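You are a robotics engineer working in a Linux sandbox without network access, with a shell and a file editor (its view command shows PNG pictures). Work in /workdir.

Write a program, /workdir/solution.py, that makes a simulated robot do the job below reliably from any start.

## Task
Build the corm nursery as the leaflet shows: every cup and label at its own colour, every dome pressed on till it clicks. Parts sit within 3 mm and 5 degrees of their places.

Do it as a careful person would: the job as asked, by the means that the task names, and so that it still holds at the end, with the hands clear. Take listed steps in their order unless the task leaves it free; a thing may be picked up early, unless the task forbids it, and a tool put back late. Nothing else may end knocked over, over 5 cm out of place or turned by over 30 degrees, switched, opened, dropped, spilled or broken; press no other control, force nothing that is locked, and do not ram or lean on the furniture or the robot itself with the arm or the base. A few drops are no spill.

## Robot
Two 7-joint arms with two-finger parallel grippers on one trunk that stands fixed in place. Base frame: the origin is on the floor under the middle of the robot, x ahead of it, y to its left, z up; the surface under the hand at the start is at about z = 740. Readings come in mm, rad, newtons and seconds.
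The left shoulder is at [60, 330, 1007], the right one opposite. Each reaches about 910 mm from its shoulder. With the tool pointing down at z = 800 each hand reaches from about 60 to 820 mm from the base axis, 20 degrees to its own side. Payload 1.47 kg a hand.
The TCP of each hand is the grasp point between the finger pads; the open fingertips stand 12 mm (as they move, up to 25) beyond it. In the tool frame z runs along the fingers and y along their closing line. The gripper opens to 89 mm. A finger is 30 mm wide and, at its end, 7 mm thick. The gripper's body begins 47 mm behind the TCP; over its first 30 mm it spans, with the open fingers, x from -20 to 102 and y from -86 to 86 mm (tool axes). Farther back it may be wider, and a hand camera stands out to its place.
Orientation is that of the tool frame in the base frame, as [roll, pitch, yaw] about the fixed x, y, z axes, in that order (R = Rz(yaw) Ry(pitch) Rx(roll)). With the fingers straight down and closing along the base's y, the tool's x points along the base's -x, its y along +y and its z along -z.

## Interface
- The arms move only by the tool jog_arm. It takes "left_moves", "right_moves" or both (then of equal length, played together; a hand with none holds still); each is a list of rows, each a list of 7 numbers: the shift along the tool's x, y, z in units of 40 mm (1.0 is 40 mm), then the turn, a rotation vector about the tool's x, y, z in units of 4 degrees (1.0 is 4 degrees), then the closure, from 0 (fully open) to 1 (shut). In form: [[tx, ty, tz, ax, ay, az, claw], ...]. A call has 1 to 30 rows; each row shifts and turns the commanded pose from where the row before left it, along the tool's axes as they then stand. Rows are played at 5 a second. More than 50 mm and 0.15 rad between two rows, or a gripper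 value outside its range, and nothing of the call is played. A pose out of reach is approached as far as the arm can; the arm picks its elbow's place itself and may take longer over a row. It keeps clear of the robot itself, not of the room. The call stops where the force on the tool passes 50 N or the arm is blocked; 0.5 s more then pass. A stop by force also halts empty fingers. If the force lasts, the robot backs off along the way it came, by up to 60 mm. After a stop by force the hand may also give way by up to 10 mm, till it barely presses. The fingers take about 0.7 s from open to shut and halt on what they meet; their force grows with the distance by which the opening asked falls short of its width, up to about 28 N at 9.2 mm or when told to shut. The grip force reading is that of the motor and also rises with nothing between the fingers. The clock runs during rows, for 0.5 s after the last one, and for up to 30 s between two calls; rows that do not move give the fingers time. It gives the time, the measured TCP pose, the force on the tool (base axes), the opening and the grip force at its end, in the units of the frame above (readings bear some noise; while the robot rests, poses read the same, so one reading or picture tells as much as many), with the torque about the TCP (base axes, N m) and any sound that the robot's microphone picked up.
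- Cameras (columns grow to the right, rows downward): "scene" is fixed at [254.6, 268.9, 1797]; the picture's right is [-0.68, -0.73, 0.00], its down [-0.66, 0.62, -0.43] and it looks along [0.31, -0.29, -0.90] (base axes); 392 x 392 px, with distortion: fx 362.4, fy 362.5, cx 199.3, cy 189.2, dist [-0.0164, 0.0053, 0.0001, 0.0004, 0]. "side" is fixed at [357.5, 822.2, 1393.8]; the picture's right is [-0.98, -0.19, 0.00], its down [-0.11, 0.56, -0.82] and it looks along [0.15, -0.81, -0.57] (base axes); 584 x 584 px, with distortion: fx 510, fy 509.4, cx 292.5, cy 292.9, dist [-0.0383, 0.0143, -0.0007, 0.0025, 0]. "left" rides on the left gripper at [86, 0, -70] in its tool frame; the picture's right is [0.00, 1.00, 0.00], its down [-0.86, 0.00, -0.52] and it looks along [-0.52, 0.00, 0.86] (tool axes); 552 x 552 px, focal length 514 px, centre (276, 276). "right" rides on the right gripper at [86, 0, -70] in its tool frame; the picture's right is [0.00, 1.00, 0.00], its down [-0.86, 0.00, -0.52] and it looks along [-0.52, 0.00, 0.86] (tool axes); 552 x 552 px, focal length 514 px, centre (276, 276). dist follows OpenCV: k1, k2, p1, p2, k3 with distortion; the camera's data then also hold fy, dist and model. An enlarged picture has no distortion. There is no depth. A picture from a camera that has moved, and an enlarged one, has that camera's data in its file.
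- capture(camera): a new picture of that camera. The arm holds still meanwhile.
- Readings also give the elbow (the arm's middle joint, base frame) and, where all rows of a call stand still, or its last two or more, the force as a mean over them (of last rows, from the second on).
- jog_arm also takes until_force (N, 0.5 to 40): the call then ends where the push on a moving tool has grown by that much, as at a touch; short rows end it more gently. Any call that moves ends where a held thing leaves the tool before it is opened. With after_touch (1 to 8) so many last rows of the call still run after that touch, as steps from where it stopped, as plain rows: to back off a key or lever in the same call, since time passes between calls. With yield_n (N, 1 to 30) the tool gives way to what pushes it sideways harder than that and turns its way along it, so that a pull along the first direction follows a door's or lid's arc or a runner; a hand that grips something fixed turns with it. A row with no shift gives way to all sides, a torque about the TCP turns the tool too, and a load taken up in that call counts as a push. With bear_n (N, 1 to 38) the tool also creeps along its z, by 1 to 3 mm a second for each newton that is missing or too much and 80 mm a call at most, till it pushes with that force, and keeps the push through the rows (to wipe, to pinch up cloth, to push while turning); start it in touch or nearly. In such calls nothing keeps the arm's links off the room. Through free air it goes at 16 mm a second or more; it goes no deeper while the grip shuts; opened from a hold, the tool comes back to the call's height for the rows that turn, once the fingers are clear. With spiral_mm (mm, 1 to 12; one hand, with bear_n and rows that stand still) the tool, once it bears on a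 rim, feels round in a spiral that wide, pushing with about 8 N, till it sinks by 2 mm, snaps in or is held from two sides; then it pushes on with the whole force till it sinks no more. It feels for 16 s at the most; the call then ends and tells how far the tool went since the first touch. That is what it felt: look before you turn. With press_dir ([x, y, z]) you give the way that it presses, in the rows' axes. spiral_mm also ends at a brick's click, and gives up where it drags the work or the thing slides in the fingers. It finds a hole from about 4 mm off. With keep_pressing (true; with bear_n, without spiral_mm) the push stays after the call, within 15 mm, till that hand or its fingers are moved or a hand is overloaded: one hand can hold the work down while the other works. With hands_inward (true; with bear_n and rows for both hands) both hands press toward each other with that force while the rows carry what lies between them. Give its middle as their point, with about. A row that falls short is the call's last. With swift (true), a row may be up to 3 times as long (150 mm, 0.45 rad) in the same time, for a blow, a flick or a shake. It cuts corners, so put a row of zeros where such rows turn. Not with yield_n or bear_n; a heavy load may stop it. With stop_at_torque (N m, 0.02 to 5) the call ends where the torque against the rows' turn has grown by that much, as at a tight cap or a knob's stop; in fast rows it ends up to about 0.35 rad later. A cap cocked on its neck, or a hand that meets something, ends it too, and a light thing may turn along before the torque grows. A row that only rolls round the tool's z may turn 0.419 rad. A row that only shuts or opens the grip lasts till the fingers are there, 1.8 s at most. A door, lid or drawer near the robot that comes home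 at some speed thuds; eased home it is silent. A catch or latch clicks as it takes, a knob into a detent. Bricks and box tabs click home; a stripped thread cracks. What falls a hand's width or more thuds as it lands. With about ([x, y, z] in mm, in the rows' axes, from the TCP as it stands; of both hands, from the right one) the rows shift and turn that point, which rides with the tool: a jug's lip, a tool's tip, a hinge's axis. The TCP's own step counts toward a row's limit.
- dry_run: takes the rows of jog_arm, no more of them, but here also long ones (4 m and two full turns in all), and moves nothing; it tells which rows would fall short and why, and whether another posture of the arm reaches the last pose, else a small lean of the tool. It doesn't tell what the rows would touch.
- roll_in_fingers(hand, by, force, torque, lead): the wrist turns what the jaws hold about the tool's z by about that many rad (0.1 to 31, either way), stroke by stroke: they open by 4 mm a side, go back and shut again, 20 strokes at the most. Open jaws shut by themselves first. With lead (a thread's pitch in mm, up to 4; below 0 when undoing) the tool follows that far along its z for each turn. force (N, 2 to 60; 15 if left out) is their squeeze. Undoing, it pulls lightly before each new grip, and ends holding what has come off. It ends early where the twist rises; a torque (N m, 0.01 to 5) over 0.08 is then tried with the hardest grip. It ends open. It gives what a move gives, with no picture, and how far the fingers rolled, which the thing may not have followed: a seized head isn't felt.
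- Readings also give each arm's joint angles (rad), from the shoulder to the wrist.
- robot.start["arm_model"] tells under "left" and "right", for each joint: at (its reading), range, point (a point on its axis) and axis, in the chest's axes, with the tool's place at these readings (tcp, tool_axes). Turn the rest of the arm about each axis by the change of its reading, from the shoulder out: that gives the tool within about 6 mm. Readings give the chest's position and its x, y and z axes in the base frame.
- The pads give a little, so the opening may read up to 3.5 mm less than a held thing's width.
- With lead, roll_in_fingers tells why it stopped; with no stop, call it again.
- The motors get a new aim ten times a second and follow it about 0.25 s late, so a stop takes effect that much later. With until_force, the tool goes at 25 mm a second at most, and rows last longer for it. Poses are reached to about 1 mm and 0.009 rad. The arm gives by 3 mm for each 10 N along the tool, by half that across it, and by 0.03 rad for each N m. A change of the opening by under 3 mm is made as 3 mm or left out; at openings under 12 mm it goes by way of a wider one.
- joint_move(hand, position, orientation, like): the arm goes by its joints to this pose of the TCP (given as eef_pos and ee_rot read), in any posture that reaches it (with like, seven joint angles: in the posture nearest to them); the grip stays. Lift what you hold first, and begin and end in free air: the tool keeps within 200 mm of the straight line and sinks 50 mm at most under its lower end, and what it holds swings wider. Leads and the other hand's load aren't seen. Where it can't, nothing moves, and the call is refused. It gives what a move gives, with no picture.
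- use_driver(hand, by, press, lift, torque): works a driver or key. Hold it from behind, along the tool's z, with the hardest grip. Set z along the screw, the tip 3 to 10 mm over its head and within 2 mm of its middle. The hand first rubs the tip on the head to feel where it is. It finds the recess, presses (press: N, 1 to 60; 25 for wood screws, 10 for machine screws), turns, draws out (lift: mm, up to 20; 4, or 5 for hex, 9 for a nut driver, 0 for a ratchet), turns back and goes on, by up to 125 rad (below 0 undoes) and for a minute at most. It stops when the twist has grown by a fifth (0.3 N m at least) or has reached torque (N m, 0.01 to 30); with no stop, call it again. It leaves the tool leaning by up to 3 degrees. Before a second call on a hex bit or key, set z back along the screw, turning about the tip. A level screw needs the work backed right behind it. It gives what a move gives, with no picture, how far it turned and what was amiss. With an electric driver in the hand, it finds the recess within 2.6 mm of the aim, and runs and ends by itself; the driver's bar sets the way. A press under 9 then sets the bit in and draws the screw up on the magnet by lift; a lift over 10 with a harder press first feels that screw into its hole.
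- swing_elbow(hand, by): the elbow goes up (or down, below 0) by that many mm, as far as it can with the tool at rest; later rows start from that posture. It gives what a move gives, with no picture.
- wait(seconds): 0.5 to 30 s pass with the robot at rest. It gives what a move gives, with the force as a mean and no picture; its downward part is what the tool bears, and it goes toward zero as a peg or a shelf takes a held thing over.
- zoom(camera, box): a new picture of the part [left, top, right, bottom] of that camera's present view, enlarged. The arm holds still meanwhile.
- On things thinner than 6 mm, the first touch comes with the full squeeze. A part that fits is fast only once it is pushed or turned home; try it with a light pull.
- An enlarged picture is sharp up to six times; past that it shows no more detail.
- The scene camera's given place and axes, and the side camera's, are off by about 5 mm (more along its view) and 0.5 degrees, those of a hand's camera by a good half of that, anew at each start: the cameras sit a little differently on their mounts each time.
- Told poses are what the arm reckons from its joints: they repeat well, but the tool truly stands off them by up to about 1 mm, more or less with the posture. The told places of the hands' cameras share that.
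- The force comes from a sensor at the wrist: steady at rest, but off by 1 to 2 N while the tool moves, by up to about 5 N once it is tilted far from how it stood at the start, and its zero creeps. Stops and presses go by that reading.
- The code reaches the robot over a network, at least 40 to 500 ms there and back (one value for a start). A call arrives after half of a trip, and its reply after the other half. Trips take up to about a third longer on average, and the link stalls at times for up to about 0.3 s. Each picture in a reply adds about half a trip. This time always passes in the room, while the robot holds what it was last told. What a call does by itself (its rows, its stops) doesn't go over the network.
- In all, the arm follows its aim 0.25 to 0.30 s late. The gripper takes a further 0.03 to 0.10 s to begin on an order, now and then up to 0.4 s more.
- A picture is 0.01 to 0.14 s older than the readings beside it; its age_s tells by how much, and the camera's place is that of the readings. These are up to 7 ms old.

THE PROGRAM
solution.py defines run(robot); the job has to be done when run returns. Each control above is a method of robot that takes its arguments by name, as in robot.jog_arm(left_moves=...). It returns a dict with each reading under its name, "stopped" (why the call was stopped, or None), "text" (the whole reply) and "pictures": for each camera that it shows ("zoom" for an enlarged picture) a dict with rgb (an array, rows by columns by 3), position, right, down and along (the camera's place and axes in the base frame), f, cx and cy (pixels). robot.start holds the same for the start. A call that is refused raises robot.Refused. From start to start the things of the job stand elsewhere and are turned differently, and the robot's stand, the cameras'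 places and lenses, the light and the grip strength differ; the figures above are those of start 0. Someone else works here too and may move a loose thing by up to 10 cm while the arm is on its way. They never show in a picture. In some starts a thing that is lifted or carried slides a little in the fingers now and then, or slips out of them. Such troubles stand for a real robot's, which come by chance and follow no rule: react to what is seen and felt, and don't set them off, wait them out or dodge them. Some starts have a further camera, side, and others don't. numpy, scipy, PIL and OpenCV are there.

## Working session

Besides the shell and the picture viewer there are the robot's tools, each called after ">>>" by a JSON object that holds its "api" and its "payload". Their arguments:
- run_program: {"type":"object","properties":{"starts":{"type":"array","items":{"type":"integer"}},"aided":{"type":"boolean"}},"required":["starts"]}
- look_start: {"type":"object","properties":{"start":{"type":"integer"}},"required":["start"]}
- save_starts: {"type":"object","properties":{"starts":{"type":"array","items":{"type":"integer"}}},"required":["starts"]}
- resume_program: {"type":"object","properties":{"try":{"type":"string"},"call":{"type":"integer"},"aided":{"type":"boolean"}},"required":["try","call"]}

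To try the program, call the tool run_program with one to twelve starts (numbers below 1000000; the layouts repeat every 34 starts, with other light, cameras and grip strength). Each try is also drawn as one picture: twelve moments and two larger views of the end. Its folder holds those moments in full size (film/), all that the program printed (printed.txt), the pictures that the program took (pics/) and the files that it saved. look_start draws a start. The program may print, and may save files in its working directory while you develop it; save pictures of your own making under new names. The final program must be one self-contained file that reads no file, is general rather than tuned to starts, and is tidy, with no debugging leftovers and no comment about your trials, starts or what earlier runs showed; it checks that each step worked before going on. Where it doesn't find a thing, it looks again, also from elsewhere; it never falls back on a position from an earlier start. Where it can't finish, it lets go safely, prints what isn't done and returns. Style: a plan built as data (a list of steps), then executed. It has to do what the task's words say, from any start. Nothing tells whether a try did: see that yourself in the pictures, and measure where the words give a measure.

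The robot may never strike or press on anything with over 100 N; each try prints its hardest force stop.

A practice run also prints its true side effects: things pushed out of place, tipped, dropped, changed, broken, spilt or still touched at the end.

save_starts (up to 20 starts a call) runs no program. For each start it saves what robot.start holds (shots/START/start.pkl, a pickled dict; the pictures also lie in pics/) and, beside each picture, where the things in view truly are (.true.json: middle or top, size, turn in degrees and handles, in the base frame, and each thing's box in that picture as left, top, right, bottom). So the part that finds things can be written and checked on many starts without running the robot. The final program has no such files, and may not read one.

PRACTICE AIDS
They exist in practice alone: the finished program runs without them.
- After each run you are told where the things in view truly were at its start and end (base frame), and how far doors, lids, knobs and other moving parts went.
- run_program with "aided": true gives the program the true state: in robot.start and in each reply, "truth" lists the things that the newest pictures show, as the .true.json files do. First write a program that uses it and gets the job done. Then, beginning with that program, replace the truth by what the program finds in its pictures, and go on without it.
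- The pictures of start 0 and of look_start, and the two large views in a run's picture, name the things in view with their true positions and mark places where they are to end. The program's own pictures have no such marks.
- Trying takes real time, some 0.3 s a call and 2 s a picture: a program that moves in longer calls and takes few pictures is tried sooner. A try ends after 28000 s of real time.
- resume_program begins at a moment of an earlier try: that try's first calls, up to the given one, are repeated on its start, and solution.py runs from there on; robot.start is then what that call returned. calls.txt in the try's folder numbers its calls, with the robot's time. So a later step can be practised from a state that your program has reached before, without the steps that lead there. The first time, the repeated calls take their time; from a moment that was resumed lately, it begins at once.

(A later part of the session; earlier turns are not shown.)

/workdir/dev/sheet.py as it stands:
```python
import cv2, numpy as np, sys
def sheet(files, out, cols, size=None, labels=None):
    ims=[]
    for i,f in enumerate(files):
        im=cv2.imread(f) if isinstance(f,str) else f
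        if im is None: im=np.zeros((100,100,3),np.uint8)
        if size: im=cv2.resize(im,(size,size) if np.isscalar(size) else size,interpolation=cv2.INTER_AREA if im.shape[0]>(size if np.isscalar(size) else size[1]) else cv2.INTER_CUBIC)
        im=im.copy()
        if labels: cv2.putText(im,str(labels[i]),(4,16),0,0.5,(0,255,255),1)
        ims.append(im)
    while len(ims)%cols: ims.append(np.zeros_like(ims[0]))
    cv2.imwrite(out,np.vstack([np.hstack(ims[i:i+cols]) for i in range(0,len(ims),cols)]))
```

View /workdir/tmp/a.png

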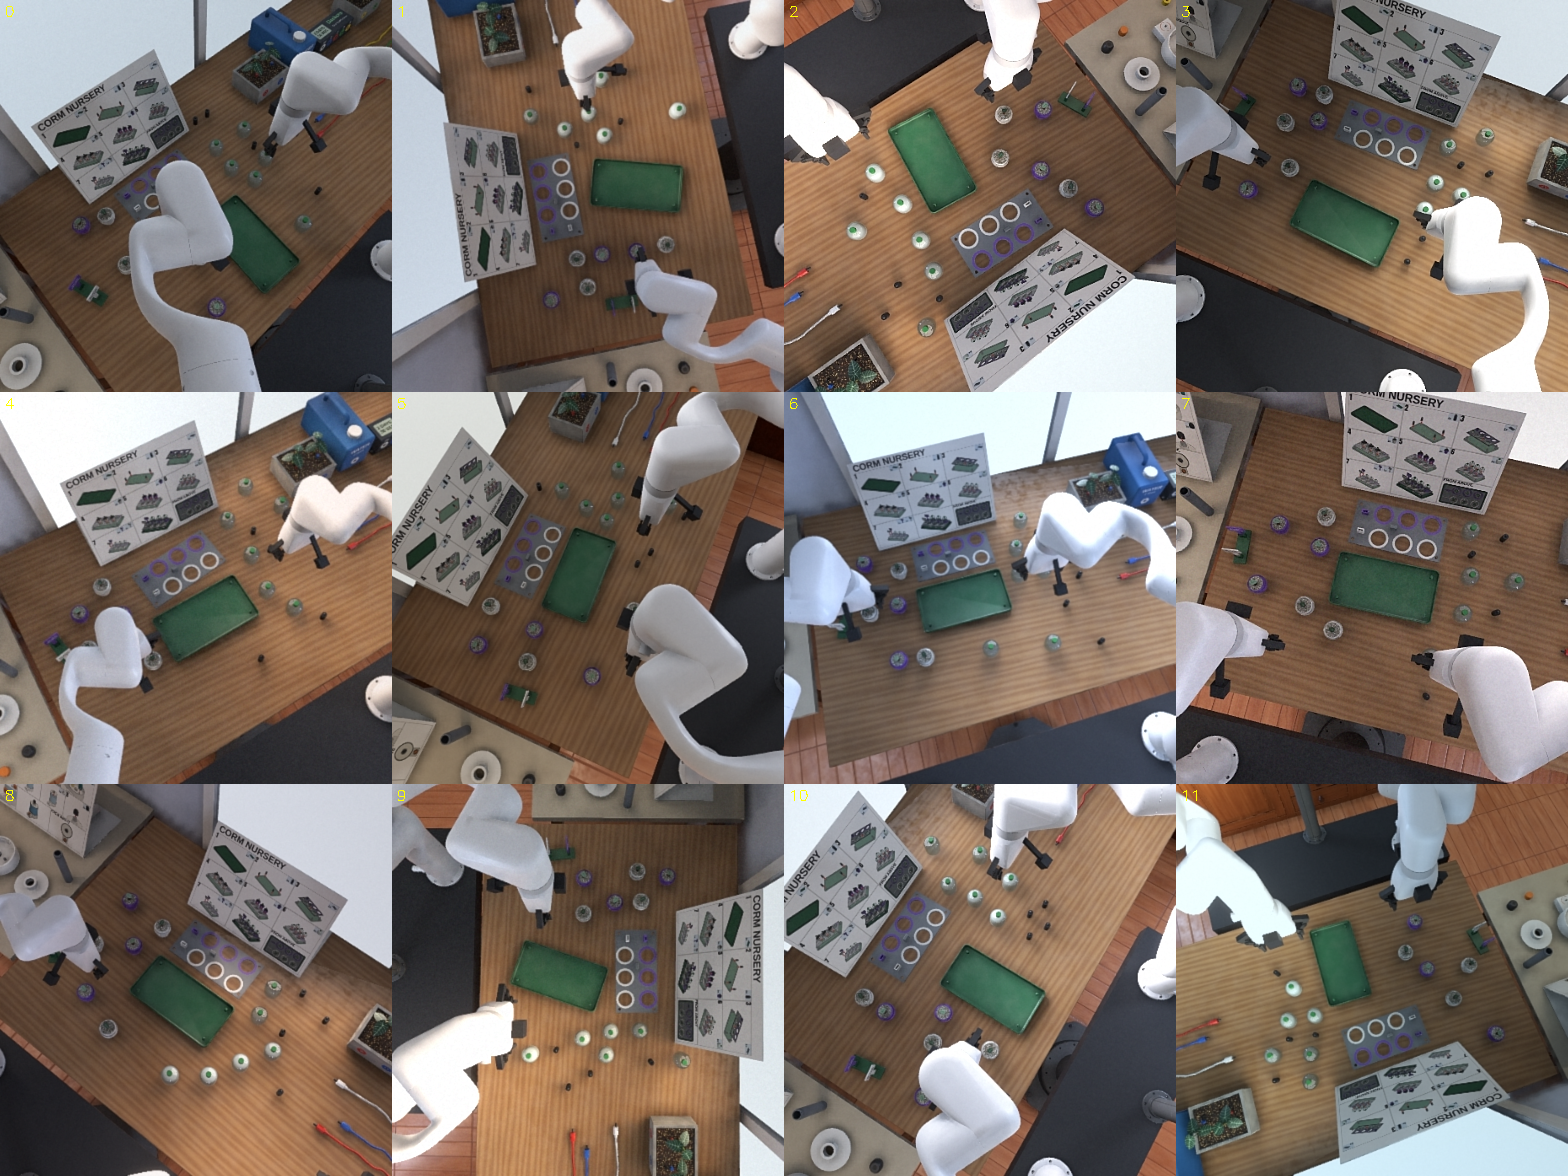

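View /workdir/tmp/b.png

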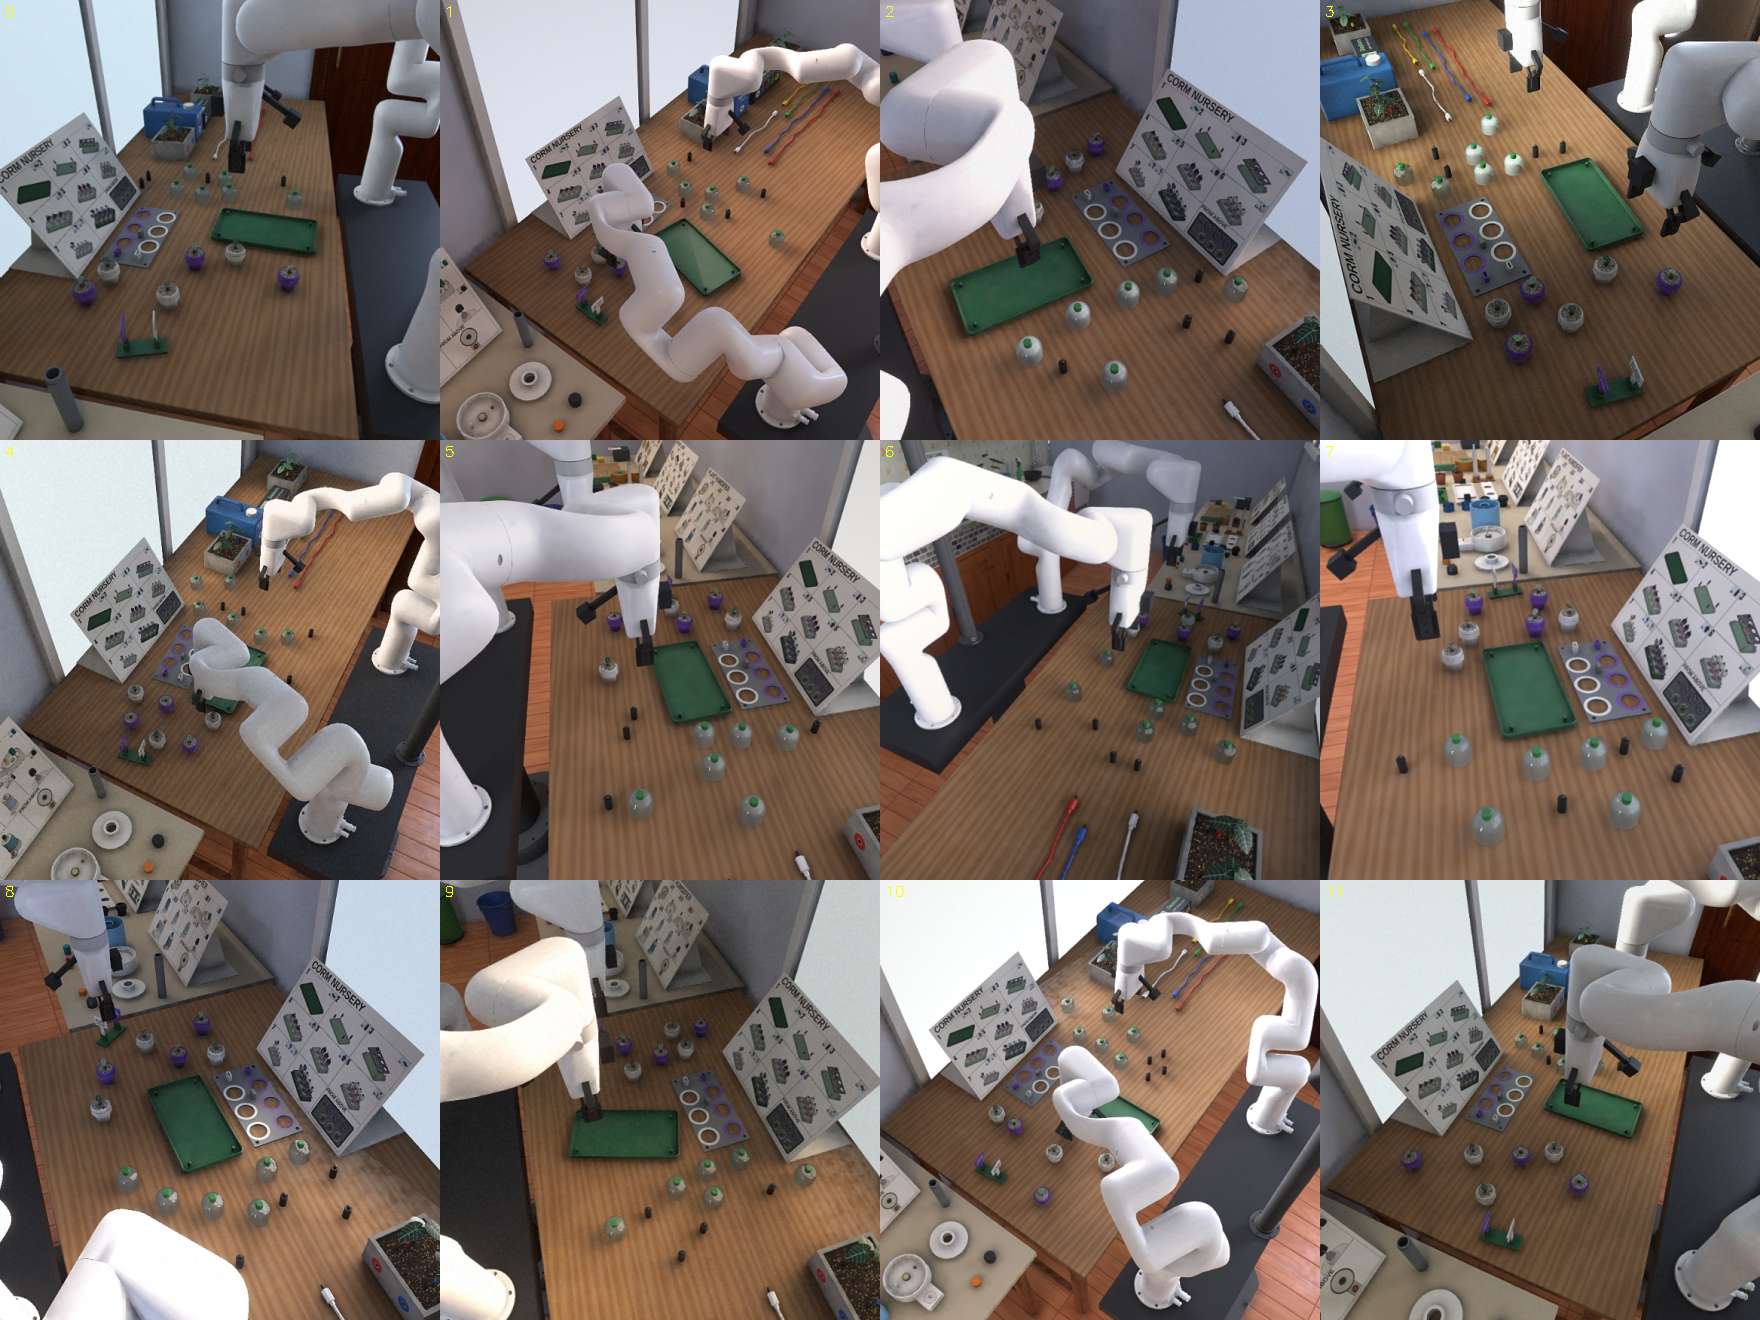

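```bash
cd /workdir; cat > solution.py <<'E'
import numpy as np, cv2
from scipy.spatial.transform import Rotation as Rot
def run(robot):
    def save(n,p): cv2.imwrite(n+'.png',p['rgb'][...,::-1]); print(n,p['rgb'].shape,{k:v for k,v in p.items() if k!='rgb'})
    # left camera looks at the leaflet
    R=Rot.from_euler('xyz',[np.pi,0,np.pi])
    R=Rot.from_euler('y',-25,degrees=True)*R
    r=robot.joint_move(hand='left',position=[600,0,1080],orientation=list(R.as_euler('xyz')))
    print(r['text'])
    r=robot.capture(camera='left'); save('a',r['pictures']['left']); print(r['text'])
    k=0
    for y in (60,200,340):
        for x in (20,190,360):
            r=robot.zoom(camera='left',box=[x,y,x+180,y+180]); save(f'z{k}',r['pictures']['zoom']); k+=1
    print(r['text'])
E
```

```text
(no output)
```

>>> {"api": "run_program", "payload": {"starts": [8]}}

```text
start 8: the program ran to its end; ended at 6 s after 11 calls; force stops 0; side effects: none; picture: runs/003_start8/film.png
truly, at the start (base frame, mm): nursery base middle [550.0, 0.0, 750.0], turned -90.0 degrees; deck leg middle [781.0, -272.0, 760.0], turned -143.0 degrees; deck leg middle [502.0, -379.0, 760.0], turned -155.0 degrees; deck leg middle [645.0, -291.0, 760.0], turned -162.0 degrees; deck leg middle [752.0, -370.0, 760.0], turned -45.0 degrees; cup deck middle [722.0, 0.0, 754.0], turned -90.0 degrees; white corm cup middle [351.0, 107.0, 776.0], turned -98.0 degrees; white corm cup middle [528.0, 312.0, 776.0], turned 146.0 degrees; white corm cup middle [692.0, 184.0, 776.0], turned 174.0 degrees; white name label middle [427.0, 394.0, 787.0], turned -53.0 degrees; purple corm cup middle [395.0, 230.0, 776.0], turned -104.0 degrees; purple corm cup middle [593.0, 215.0,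 776.0], turned 142.0 degrees; purple corm cup middle [703.0, 321.0, 776.0], turned -86.0 degrees; purple name label middle [475.0, 430.0, 787.0], turned -53.0 degrees; clear dome middle [356.0, -111.0, 767.0], turned -178.0 degrees; clear dome middle [646.0, -209.0, 767.0], turned 106.0 degrees
truly, at the end (base frame, mm): nursery base middle [550.0, 0.0, 750.0], turned -90.0 degrees; deck leg middle [781.0, -272.0, 760.0], turned -143.0 degrees; deck leg middle [502.0, -379.0, 760.0], turned -155.0 degrees; deck leg middle [645.0, -291.0, 760.0], turned -162.0 degrees; deck leg middle [752.0, -370.0, 760.0], turned -45.0 degrees; cup deck middle [722.0, 0.0, 754.0], turned -90.0 degrees; white corm cup middle [351.0, 107.0, 776.0], turned -98.0 degrees; white corm cup middle [528.0, 312.0, 776.0], turned 146.0 degrees; white corm cup middle [692.0, 184.0, 776.0], turned 174.0 degrees; white name label middle [427.0, 394.0, 787.0], turned -53.0 degrees; purple corm cup middle [395.0, 230.0, 776.0], turned -104.0 degrees; purple corm cup middle [593.0, 215.0, 776.0], turned 142.0 degrees; purple corm cup middle [703.0, 321.0, 776.0], turned -86.0 degrees; purple name label middle [475.0, 430.0, 787.0], turned -53.0 degrees; clear dome middle [356.0, -111.0, 767.0], turned -178.0 degrees; clear dome middle [646.0, -209.0, 767.0], turned 106.0 degrees
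 -0.5594]), 'f': 513.8, 'cx': 276.0, 'cy': 276.0, 'age_s': 0.023}
taken
z0 (552, 552, 3) {'position': array([4.9300e+02, 8.0000e-01, 1.1074e+03]), 'right': array([ 0.0044,  1.    , -0.0017]), 'down': array([ 0.5593, -0.0011,  0.829 ]), 'along': array([ 0.8289, -0.0045, -0.5593]), 'f': 1575.8, 'cx': 785.1, 'cy': 662.4, 'age_s': 0.037}
z1 (552, 552, 3) {'position': array([4.9290e+02, 8.0000e-01, 1.1074e+03]), 'right': array([ 0.0045,  1.    , -0.0017]), 'down': array([ 0.5593, -0.0012,  0.829 ]), 'along': array([ 0.8289, -0.0046, -0.5593]), 'f': 1575.8, 'cx': 263.7, 'cy': 662.4, 'age_s': 0.052}
z2 (552, 552, 3) {'position': array([4.9290e+02, 8.0000e-01, 1.1074e+03]), 'right': array([ 0.0045,  1.    , -0.0017]), 'down': array([ 0.5593, -0.0011,  0.8291]), 'along': array([ 0.829 , -0.0046, -0.5593]), 'f': 1575.8, 'cx': -257.6, 'cy': 662.4, 'age_s': 0.021}
z3 (552, 552, 3) {'position': array([4.9290e+02, 8.0000e-01, 1.1074e+03]), 'right': array([ 0.0045,  1.    , -0.0017]), 'down': array([ 0.5592, -0.0012,  0.8291]), 'along': array([ 0.829 , -0.0046, -0.5592]), 'f': 1575.8, 'cx': 785.1, 'cy': 233.1, 'age_s': 0.033}
z4 (552, 552, 3) {'position': array([4.9290e+02, 8.0000e-01, 1.1074e+03]), 'right': array([ 0.0045,  1.    , -0.0017]), 'down': array([ 0.5593, -0.0012,  0.8291]), 'along': array([ 0.829 , -0.0046, -0.5593]), 'f': 1575.8, 'cx': 263.7, 'cy': 233.1, 'age_s': 0.024}
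z5 (552, 552, 3) {'position': array([4.9290e+02, 8.0000e-01, 1.1074e+03]), 'right': array([ 0.0045,  1.    , -0.0017]), 'down': array([ 0.5593, -0.0012,  0.829 ]), 'along': array([ 0.8289, -0.0046, -0.5593]), 'f': 1575.8, 'cx': -257.6, 'cy': 233.1, 'age_s': 0.049}
z6 (552, 552, 3) {'position': array([4.9300e+02, 8.0000e-01, 1.1074e+03]), 'right': array([ 0.0045,  1.    , -0.0017]), 'down': array([ 0.5593, -0.0012,  0.829 ]), 'along': array([ 0.8289, -0.0046, -0.5593]), 'f': 1575.8, 'cx': 785.1, 'cy': -196.3, 'age_s': 0.038}
z7 (552, 552, 3) {'position': array([4.9290e+02, 8.0000e-01, 1.1074e+03]), 'right': array([ 0.0045,  1.    , -0.0017]), 'down': array([ 0.5593, -0.0012,  0.8291]), 'along': array([ 0.829 , -0.0046, -0.5593]), 'f': 1575.8, 'cx': 263.7, 'cy': -196.3, 'age_s': 0.053}
z8 (552, 552, 3) {'position': array([4.9290e+02, 8.0000e-01, 1.1074e+03]), 'right': array([ 0.0045,  1.    , -0.0017]), 'down': array([ 0.5593, -0.0012,  0.829 ]), 'along': array([ 0.8289, -0.0046, -0.5593]), 'f': 1575.8, 'cx': -257.6, 'cy': -196.3, 'age_s': 0.024}
3.07 times; it has an f, cx and cy of its own
```

```bash
cd /workdir; ls runs/003_start8 runs/003_start8/*/; cat runs/003_start8/calls.txt; head -40 runs/003_start8/printed.txt
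```

```text
runs/003_start8:
a.png
calls.txt
film
film.png
pics
printed.txt
solution.py
z0.png
z1.png
z2.png
z3.png
z4.png
z5.png
z6.png
z7.png
z8.png

runs/003_start8/film/:
00_0s.png
01_0s.png
02_0s.png
03_5s.png
04_5s.png
05_5s.png
06_5s.png
07_5s.png
08_5s.png
09_6s.png
10_6s.png
11_6s.png

runs/003_start8/pics/:
000_left.json
000_left.png
000_right.json
000_right.png
000_scene.json
000_scene.png
000_side.json
000_side.png
002_left.json
002_left.png
003_zoom.json
003_zoom.png
004_zoom.json
004_zoom.png
005_zoom.json
005_zoom.png
006_zoom.json
006_zoom.png
007_zoom.json
007_zoom.png
008_zoom.json
008_zoom.png
009_zoom.json
009_zoom.png
010_zoom.json
010_zoom.png
012_zoom.json
012_zoom.png
1 1.8 s joint_move
2 2.1 s capture
3 2.5 s zoom
4 2.8 s zoom
5 3.2 s zoom
6 3.6 s zoom
7 4.0 s zoom
8 4.4 s zoom
9 4.8 s zoom
10 5.2 s zoom
11 5.6 s zoom
t: 1.8
left_eef_pos: [599.3, -0.5, 1079.5]
left_ee_rot: [-3.14, 0.433, 3.14]
left_force: [0.8, 0.0, -0.7]
left_torque: [0.0, 0.05, -0.02]
left_opening: 89.0
left_finger_force: 0.1
left_joint angles: [0.476, 0.257, 0.178, 1.529, -0.347, 1.028, -2.374]
left_elbow: [167.0, 265.1, 1276.9]
right_eef_pos: [348.7, -607.5, 1002.0]
right_ee_rot: [3.141, 0.0, -3.142]
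right_force: [0.2, 0.1, 0.0]
right_torque: [-0.01, 0.03, 0.01]
right_opening: 89.0
right_finger_force: 0.0
right_joint angles: [-0.705, -0.253, -0.056, 2.203, -0.014, 1.192, 2.388]
right_elbow: [41.0, -318.2, 1304.2]
chest position: [-0.0, 0.1, 1007.1]
chest axes: [[1.0, -0.0001, 0.0], [0.0001, 1.0, 0.0], [0.0, 0.0, 1.0]]
a (552, 552, 3) {'position': array([4.9300e+02, 8.0000e-01, 1.1074e+03]), 'right': array([ 0.0044,  1.    , -0.0015]), 'down': array([ 0.5594, -0.0012,  0.8289]), 'along': array([ 0.8288, -0.0044, -0.5594]), 'f': 513.8, 'cx': 276.0, 'cy': 276.0, 'age_s': 0.023}
taken
z0 (552, 552, 3) {'position': array([4.9300e+02, 8.0000e-01, 1.1074e+03]), 'right': array([ 0.0044,  1.    , -0.0017]), 'down': array([ 0.5593, -0.0011,  0.829 ]), 'along': array([ 0.8289, -0.0045, -0.5593]), 'f': 1575.8, 'cx': 785.1, 'cy': 662.4, 'age_s': 0.037}
z1 (552, 552, 3) {'position': array([4.9290e+02, 8.0000e-01, 1.1074e+03]), 'right': array([ 0.0045,  1.    , -0.0017]), 'down': array([ 0.5593, -0.0012,  0.829 ]), 'along': array([ 0.8289, -0.0046, -0.5593]), 'f': 1575.8, 'cx': 263.7, 'cy': 662.4, 'age_s': 0.052}
z2 (552, 552, 3) {'position': array([4.9290e+02, 8.0000e-01, 1.1074e+03]), 'right': array([ 0.0045,  1.    , -0.0017]), 'down': array([ 0.5593, -0.0011,  0.8291]), 'along': array([ 0.829 , -0.0046, -0.5593]), 'f': 1575.8, 'cx': -257.6, 'cy': 662.4, 'age_s': 0.021}
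z3 (552, 552, 3) {'position': array([4.9290e+02, 8.0000e-01, 1.1074e+03]), 'right': array([ 0.0045,  1.    , -0.0017]), 'down': array([ 0.5592, -0.0012,  0.8291]), 'along': array([ 0.829 , -0.0046, -0.5592]), 'f': 1575.8, 'cx': 785.1, 'cy': 233.1, 'age_s': 0.033}
z4 (552, 552, 3) {'position': array([4.9290e+02, 8.0000e-01, 1.1074e+03]), 'right': array([ 0.0045,  1.    , -0.0017]), 'down': array([ 0.5593, -0.0012,  0.8291]), 'along': array([ 0.829 , -0.0046, -0.5593]), 'f': 1575.8, 'cx': 263.7, 'cy': 233.1, 'age_s': 0.024}
z5 (552, 552, 3) {'position': array([4.9290e+02, 8.0000e-01, 1.1074e+03]), 'right': array([ 0.0045,  1.    , -0.0017]), 'down': array([ 0.5593, -0.0012,  0.829 ]), 'along': array([ 0.8289, -0.0046, -0.5593]), 'f': 1575.8, 'cx': -257.6, 'cy': 233.1, 'age_s': 0.049}
z6 (552, 552, 3) {'position': array([4.9300e+02, 8.0000e-01, 1.1074e+03]), 'right': array([ 0.0045,  1.    , -0.0017]), 'down': array([ 0.5593, -0.0012,  0.829 ]), 'along': array([ 0.8289, -0.0046, -0.5593]), 'f': 1575.8, 'cx': 785.1, 'cy': -196.3, 'age_s': 0.038}
z7 (552, 552, 3) {'position': array([4.9290e+02, 8.0000e-01, 1.1074e+03]), 'right': array([ 0.0045,  1.    , -0.0017]), 'down': array([ 0.5593, -0.0012,  0.8291]), 'along': array([ 0.829 , -0.0046, -0.5593]), 'f': 1575.8, 'cx': 263.7, 'cy': -196.3, 'age_s': 0.053}
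z8 (552, 552, 3) {'position': array([4.9290e+02, 8.0000e-01, 1.1074e+03]), 'right': array([ 0.0045,  1.    , -0.0017]), 'down': array([ 0.5593, -0.0012,  0.829 ]), 'along': array([ 0.8289, -0.0046, -0.5593]), 'f': 1575.8, 'cx': -257.6, 'cy': -196.3, 'age_s': 0.024}
3.07 times; it has an f, cx and cy of its own
```

View /workdir/runs/003_start8/a.png

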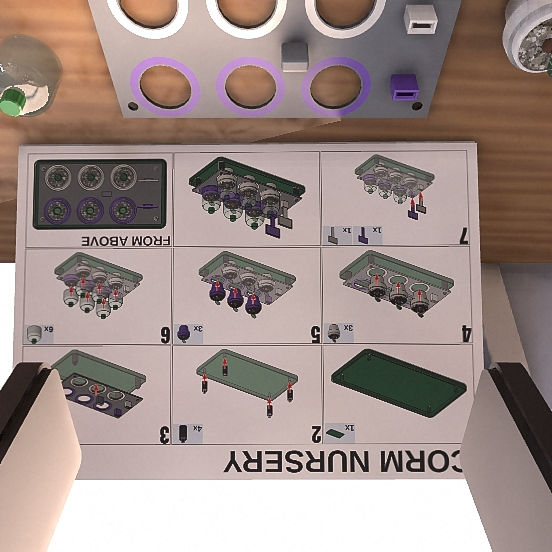

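View /workdir/runs/003_start8/film.png

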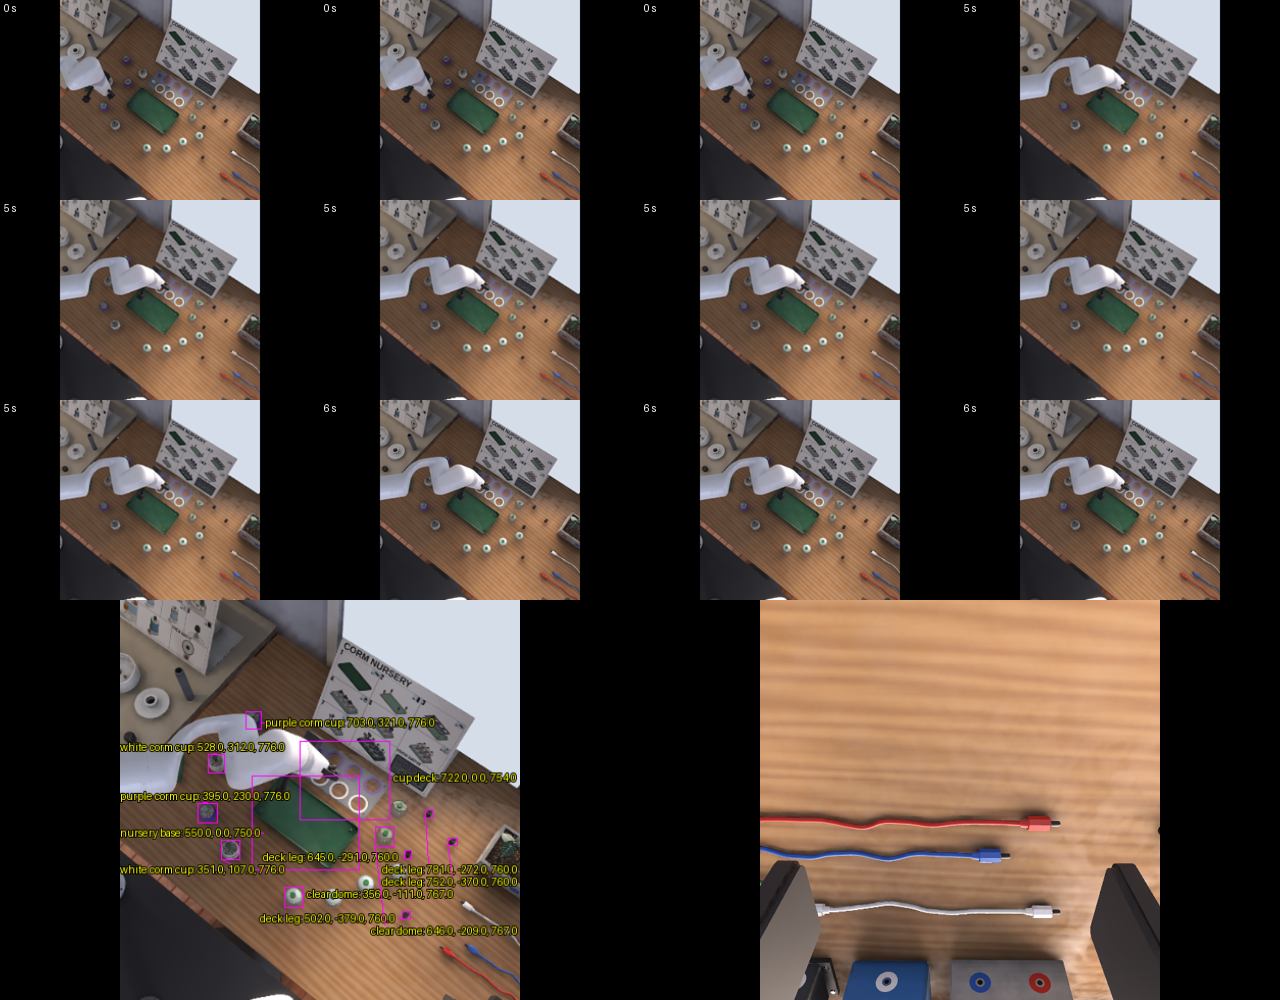

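```bash
cd /workdir; cat > solution.py <<'E'
import numpy as np, cv2, pickle
from scipy.spatial.transform import Rotation as Rot
def run(robot):
    def save(n,p,flip=False):
        im=p['rgb'][...,::-1]
        cv2.imwrite(n+'.png',im[::-1,::-1] if flip else im)
        pickle.dump(p,open(n+'.pkl','wb'))
    def proj(p,X):
        d=np.array(X,float)-p['position']; z=d@p['along']
        return np.array([p['cx']+p['f']*(d@p['right'])/z,p['cy']+p['f']*(d@p['down'])/z]),z
    def zoomat(cam,p,X,half,n):
        uv,z=proj(p,X); h=half*p['f']/z
        r=robot.zoom(camera=cam,box=[float(uv[0]-h),float(uv[1]-h),float(uv[0]+h),float(uv[1]+h)]); save(n,r['pictures']['zoom'],True)
    R0=Rot.from_euler('xyz',[np.pi,0,np.pi])
    R=Rot.from_euler('y',-25,degrees=True)*R0
    r=robot.joint_move(hand='left',position=[600,0,1080],orientation=list(R.as_euler('xyz')))
    k=0
    for y in (394,296,200):
        for x in (396,248,100):
            r=robot.zoom(camera='left',box=[x-78,y-78,x+78,y+78]); save(f'z{k}',r['pictures']['zoom'],True); k+=1
    # side views
    def look(hand,X,tilt,dist,yaw=0):
        R=Rot.from_euler('z',yaw,degrees=True)*Rot.from_euler('y',-tilt,degrees=True)*R0
        along=R.apply([-0.52,0,0.86]); along/=np.linalg.norm(along)
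        pos=np.array(X)-along*dist-R.apply([86,0,-70])
        r=robot.joint_move(hand=hand,position=list(pos),orientation=list(R.as_euler('xyz')))
        return robot.capture(camera=hand)['pictures'][hand]
    p=look('left',[722,0,750],0,260); save('deck',p)
    zoomat('left',p,[722,15,755],30,'deck_h'); zoomat('left',p,[690,100,750],35,'deck_s'); zoomat('left',p,[754,100,750],35,'deck_s2'); zoomat('left',p,[690,0,745],35,'deck_r')
    p=look('left',[550,0,750],0,300); save('base',p)
    zoomat('left',p,[605,122,750],25,'base_c')
    p=look('left',[692,184,776],40,300); save('cup',p)
    zoomat('left',p,[692,184,776],48,'cup_z'); zoomat('left',p,[703,321,776],48,'cup_z2')
    p=look('left',[450,410,787],25,260,37); save('label',p)
    zoomat('left',p,[450,410,787],65,'label_z')
    r=robot.joint_move(hand='left',position=[400,350,1050],orientation=list(R0.as_euler('xyz')))
    p=look('right',[646,-250,767],40,300); save('dome',p)
    zoomat('right',p,[646,-209,767],40,'dome_z');zoomat('right',p,[645,-291,760],28,'leg_z')
    p=look('right',[646,-250,767],-20,250); save('dome2',p)
    zoomat('right',p,[646,-209,767],40,'dome_z2');zoomat('right',p,[645,-291,760],28,'leg_z2')
E
```

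```text
(no output)
```

>>> {"api": "run_program", "payload": {"starts": [8]}}

```text
start 8: the program crashed; ended at 10 s after 14 calls; force stops 0; side effects: none; picture: runs/004_start8/film.png
truly, at the start (base frame, mm): nursery base middle [550.0, 0.0, 750.0], turned -90.0 degrees; deck leg middle [781.0, -272.0, 760.0], turned -143.0 degrees; deck leg middle [502.0, -379.0, 760.0], turned -155.0 degrees; deck leg middle [645.0, -291.0, 760.0], turned -162.0 degrees; deck leg middle [752.0, -370.0, 760.0], turned -45.0 degrees; cup deck middle [722.0, 0.0, 754.0], turned -90.0 degrees; white corm cup middle [351.0, 107.0, 776.0], turned -98.0 degrees; white corm cup middle [528.0, 312.0, 776.0], turned 146.0 degrees; white corm cup middle [692.0, 184.0, 776.0], turned 174.0 degrees; white name label middle [427.0, 394.0, 787.0], turned -53.0 degrees; purple corm cup middle [395.0, 230.0, 776.0], turned -104.0 degrees; purple corm cup middle [593.0, 215.0, 776.0], turned 142.0 degrees; purple corm cup middle [703.0, 321.0, 776.0], turned -86.0 degrees; purple name label middle [475.0, 430.0, 787.0], turned -53.0 degrees; clear dome middle [356.0, -111.0, 767.0], turned -178.0 degrees; clear dome middle [646.0, -209.0, 767.0], turned 106.0 degrees
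truly, at the end (base frame, mm): nursery base middle [550.0, 0.0, 750.0], turned -90.0 degrees; deck leg middle [781.0, -272.0, 760.0], turned -143.0 degrees; deck leg middle [502.0, -379.0, 760.0], turned -155.0 degrees; deck leg middle [645.0, -291.0, 760.0], turned -162.0 degrees; deck leg middle [752.0, -370.0, 760.0], turned -45.0 degrees; cup deck middle [722.0, 0.0, 754.0], turned -90.0 degrees; white corm cup middle [351.0, 107.0, 776.0], turned -98.0 degrees; white corm cup middle [528.0, 312.0, 776.0], turned 146.0 degrees; white corm cup middle [692.0, 184.0, 776.0], turned 174.0 degrees; white name label middle [427.0, 394.0, 787.0], turned -53.0 degrees; purple corm cup middle [395.0, 230.0, 776.0], turned -104.0 degrees; purple corm cup middle [593.0, 215.0, 776.0], turned 142.0 degrees; purple corm cup middle [703.0, 321.0, 776.0], turned -86.0 degrees; purple name label middle [475.0, 430.0, 787.0], turned -53.0 degrees; clear dome middle [356.0, -111.0, 767.0], turned -178.0 degrees; clear dome middle [646.0, -209.0, 767.0], turned 106.0 degrees
Traceback (most recent call last):
  File "solution.py", line 29, in run
    zoomat('left',p,[722,15,755],30,'deck_h'); zoomat('left',p,[690,100,750],35,'deck_s'); zoomat('left',p,[754,100,750],35,'deck_s2'); zoomat('left',p,[690,0,745],35,'deck_r')
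                                               ~~~~~~^^^^^^^^^^^^^^^^^^^^^^^^^^^^^^^^^^^^
  File "solution.py", line 13, in zoomat
    r=robot.zoom(camera=cam,box=[float(uv[0]-h),float(uv[1]-h),float(uv[0]+h),float(uv[1]+h)]); save(n,r['pictures']['zoom'],True)
Refused: 561.5096366985607 is not a number from 0 to 552
```

```bash
cd /workdir; python3 - <<'E'
import re
s=open('solution.py').read()
s=s.replace("uv,z=proj(p,X); h=half*p['f']/z","uv,z=proj(p,X); h=half*p['f']/z; uv=np.clip(uv,h+0.1,551.9-h)")
open('solution.py','w').write(s)
E
python3 -c "
import sys; sys.path.insert(0,'dev')
from sheet import *
sheet([f'runs/004_start8/z{i}.png' for i in range(9)],'tmp/a.png',3)
"
```

```text
(no output)
```

View /workdir/tmp/a.png

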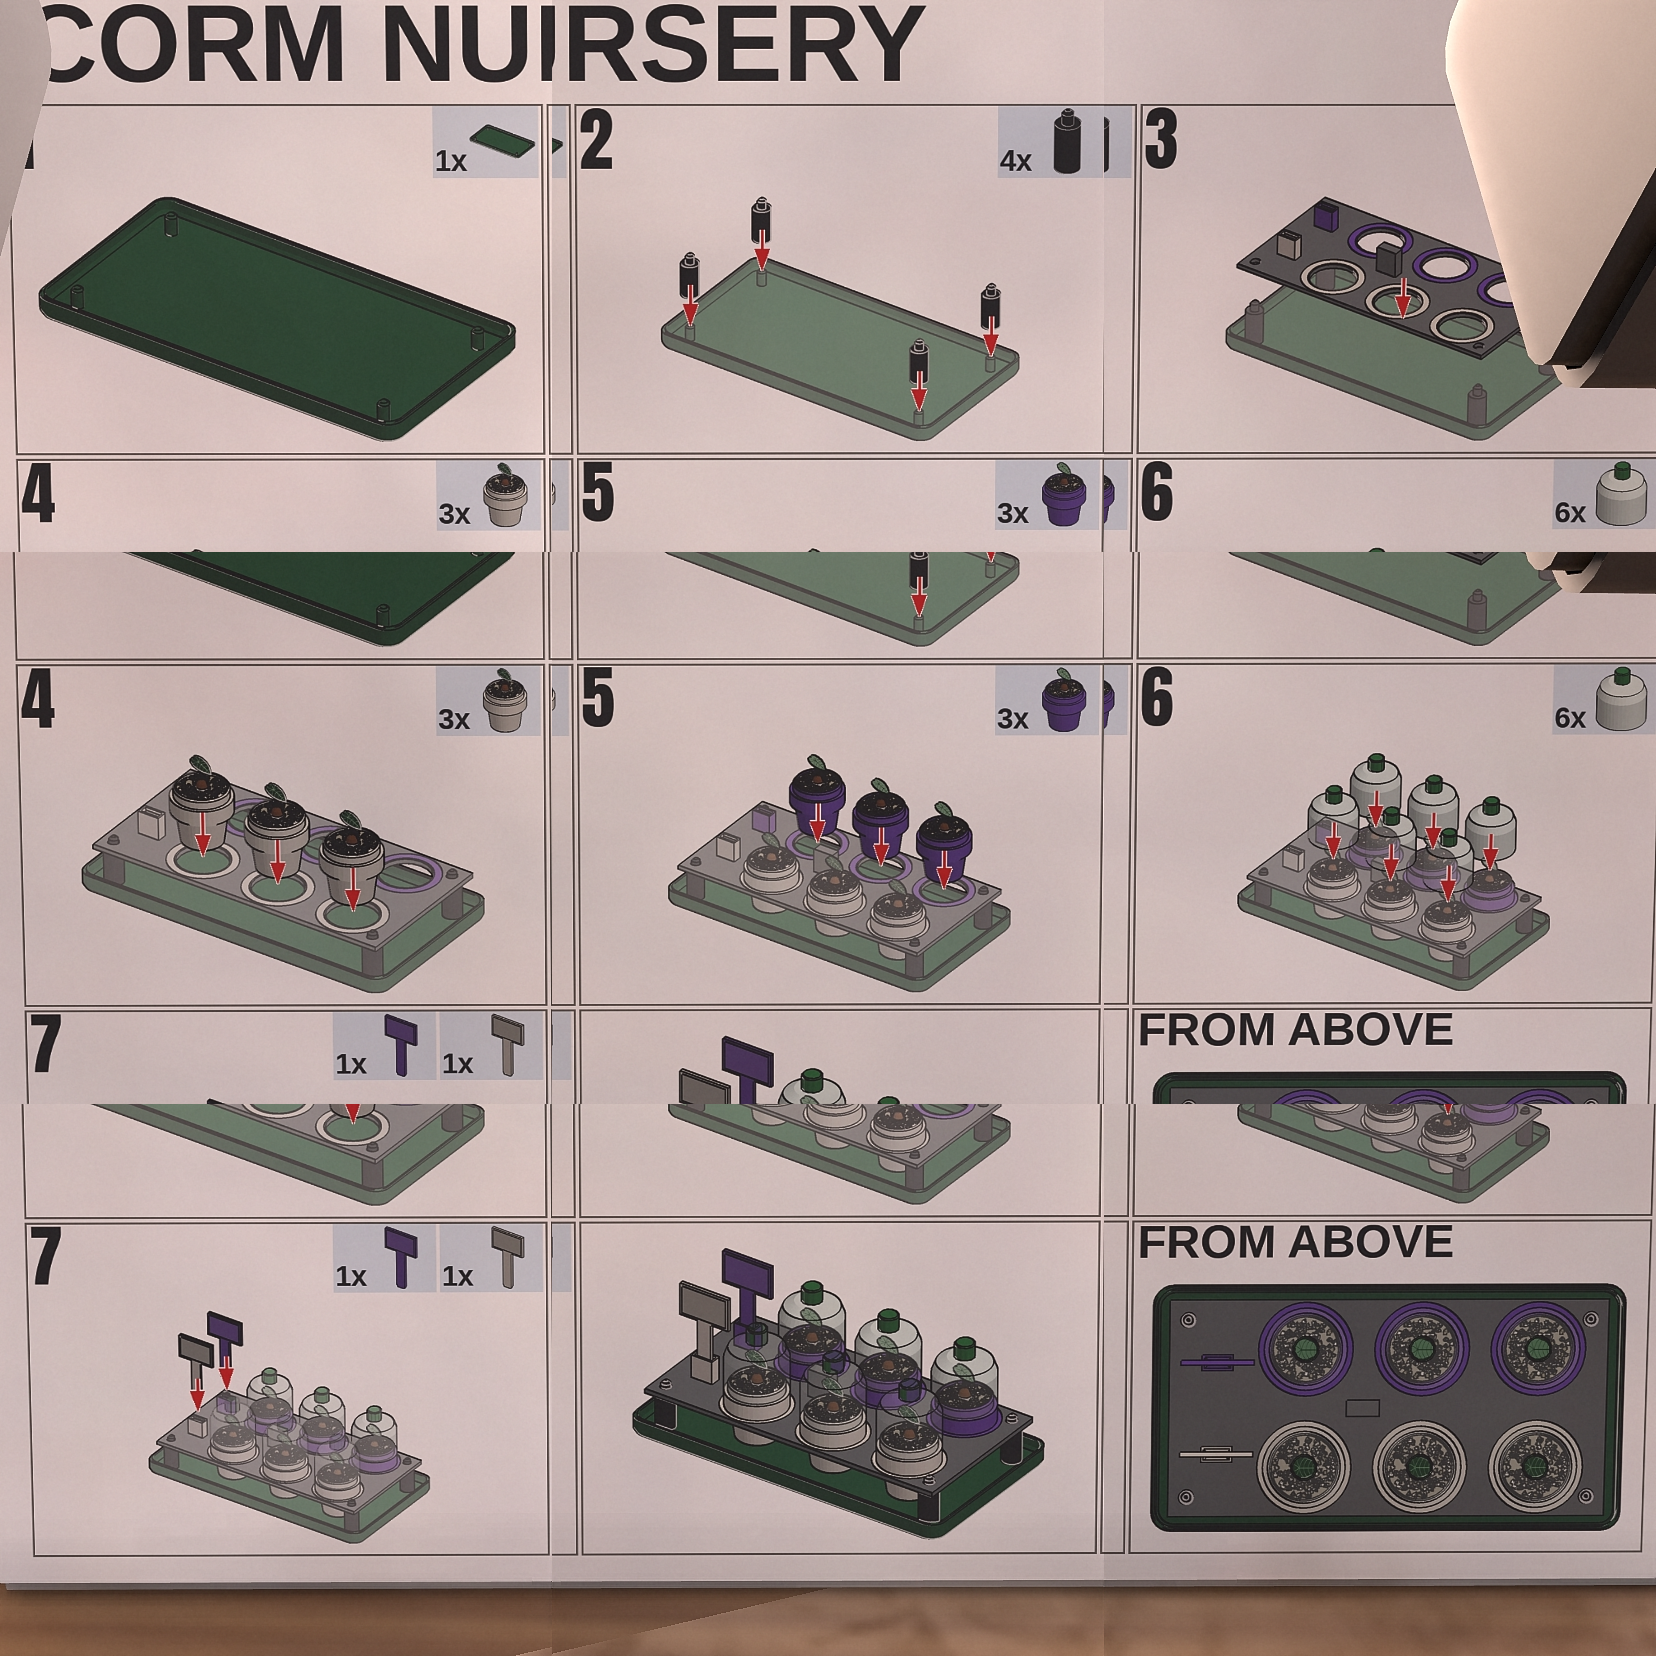

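>>> {"api": "run_program", "payload": {"starts": [8]}}

```text
start 8: the program ran to its end; ended at 32 s after 35 calls; force stops 0; side effects: none; picture: runs/005_start8/film.png
truly, at the start (base frame, mm): nursery base middle [550.0, 0.0, 750.0], turned -90.0 degrees; deck leg middle [781.0, -272.0, 760.0], turned -143.0 degrees; deck leg middle [502.0, -379.0, 760.0], turned -155.0 degrees; deck leg middle [645.0, -291.0, 760.0], turned -162.0 degrees; deck leg middle [752.0, -370.0, 760.0], turned -45.0 degrees; cup deck middle [722.0, 0.0, 754.0], turned -90.0 degrees; white corm cup middle [351.0, 107.0, 776.0], turned -98.0 degrees; white corm cup middle [528.0, 312.0, 776.0], turned 146.0 degrees; white corm cup middle [692.0, 184.0, 776.0], turned 174.0 degrees; white name label middle [427.0, 394.0, 787.0], turned -53.0 degrees; purple corm cup middle [395.0, 230.0, 776.0], turned -104.0 degrees; purple corm cup middle [593.0, 215.0, 776.0], turned 142.0 degrees; purple corm cup middle [703.0, 321.0, 776.0], turned -86.0 degrees; purple name label middle [475.0, 430.0, 787.0], turned -53.0 degrees; clear dome middle [356.0, -111.0, 767.0], turned -178.0 degrees; clear dome middle [646.0, -209.0, 767.0], turned 106.0 degrees
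truly, at the end (base frame, mm): nursery base middle [550.0, 0.0, 750.0], turned -90.0 degrees; deck leg middle [781.0, -272.0, 760.0], turned -143.0 degrees; deck leg middle [502.0, -379.0, 760.0], turned -155.0 degrees; deck leg middle [645.0, -291.0, 760.0], turned -162.0 degrees; deck leg middle [752.0, -370.0, 760.0], turned -45.0 degrees; cup deck middle [722.0, 0.0, 754.0], turned -90.0 degrees; white corm cup middle [351.0, 107.0, 776.0], turned -98.0 degrees; white corm cup middle [528.0, 312.0, 776.0], turned 146.0 degrees; white corm cup middle [692.0, 184.0, 776.0], turned 174.0 degrees; white name label middle [427.0, 394.0, 787.0], turned -53.0 degrees; purple corm cup middle [395.0, 230.0, 776.0], turned -104.0 degrees; purple corm cup middle [593.0, 215.0, 776.0], turned 142.0 degrees; purple corm cup middle [703.0, 321.0, 776.0], turned -86.0 degrees; purple name label middle [475.0, 430.0, 787.0], turned -53.0 degrees; clear dome middle [356.0, -111.0, 767.0], turned -178.0 degrees; clear dome middle [646.0, -209.0, 767.0], turned 106.0 degrees
```

```bash
cd /workdir; python3 -c "
import sys; sys.path.insert(0,'dev')
from sheet import *
n='deck deck_h deck_s deck_r base base_c'.split()
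sheet([f'runs/005_start8/{i}.png' for i in n],'tmp/a.png',3,labels=n)
n='cup_z cup_z2 label_z dome_z leg_z dome_z2 leg_z2 label dome'.split()
sheet([f'runs/005_start8/{i}.png' for i in n],'tmp/b.png',3,labels=n)
"
```

```text
(no output)
```

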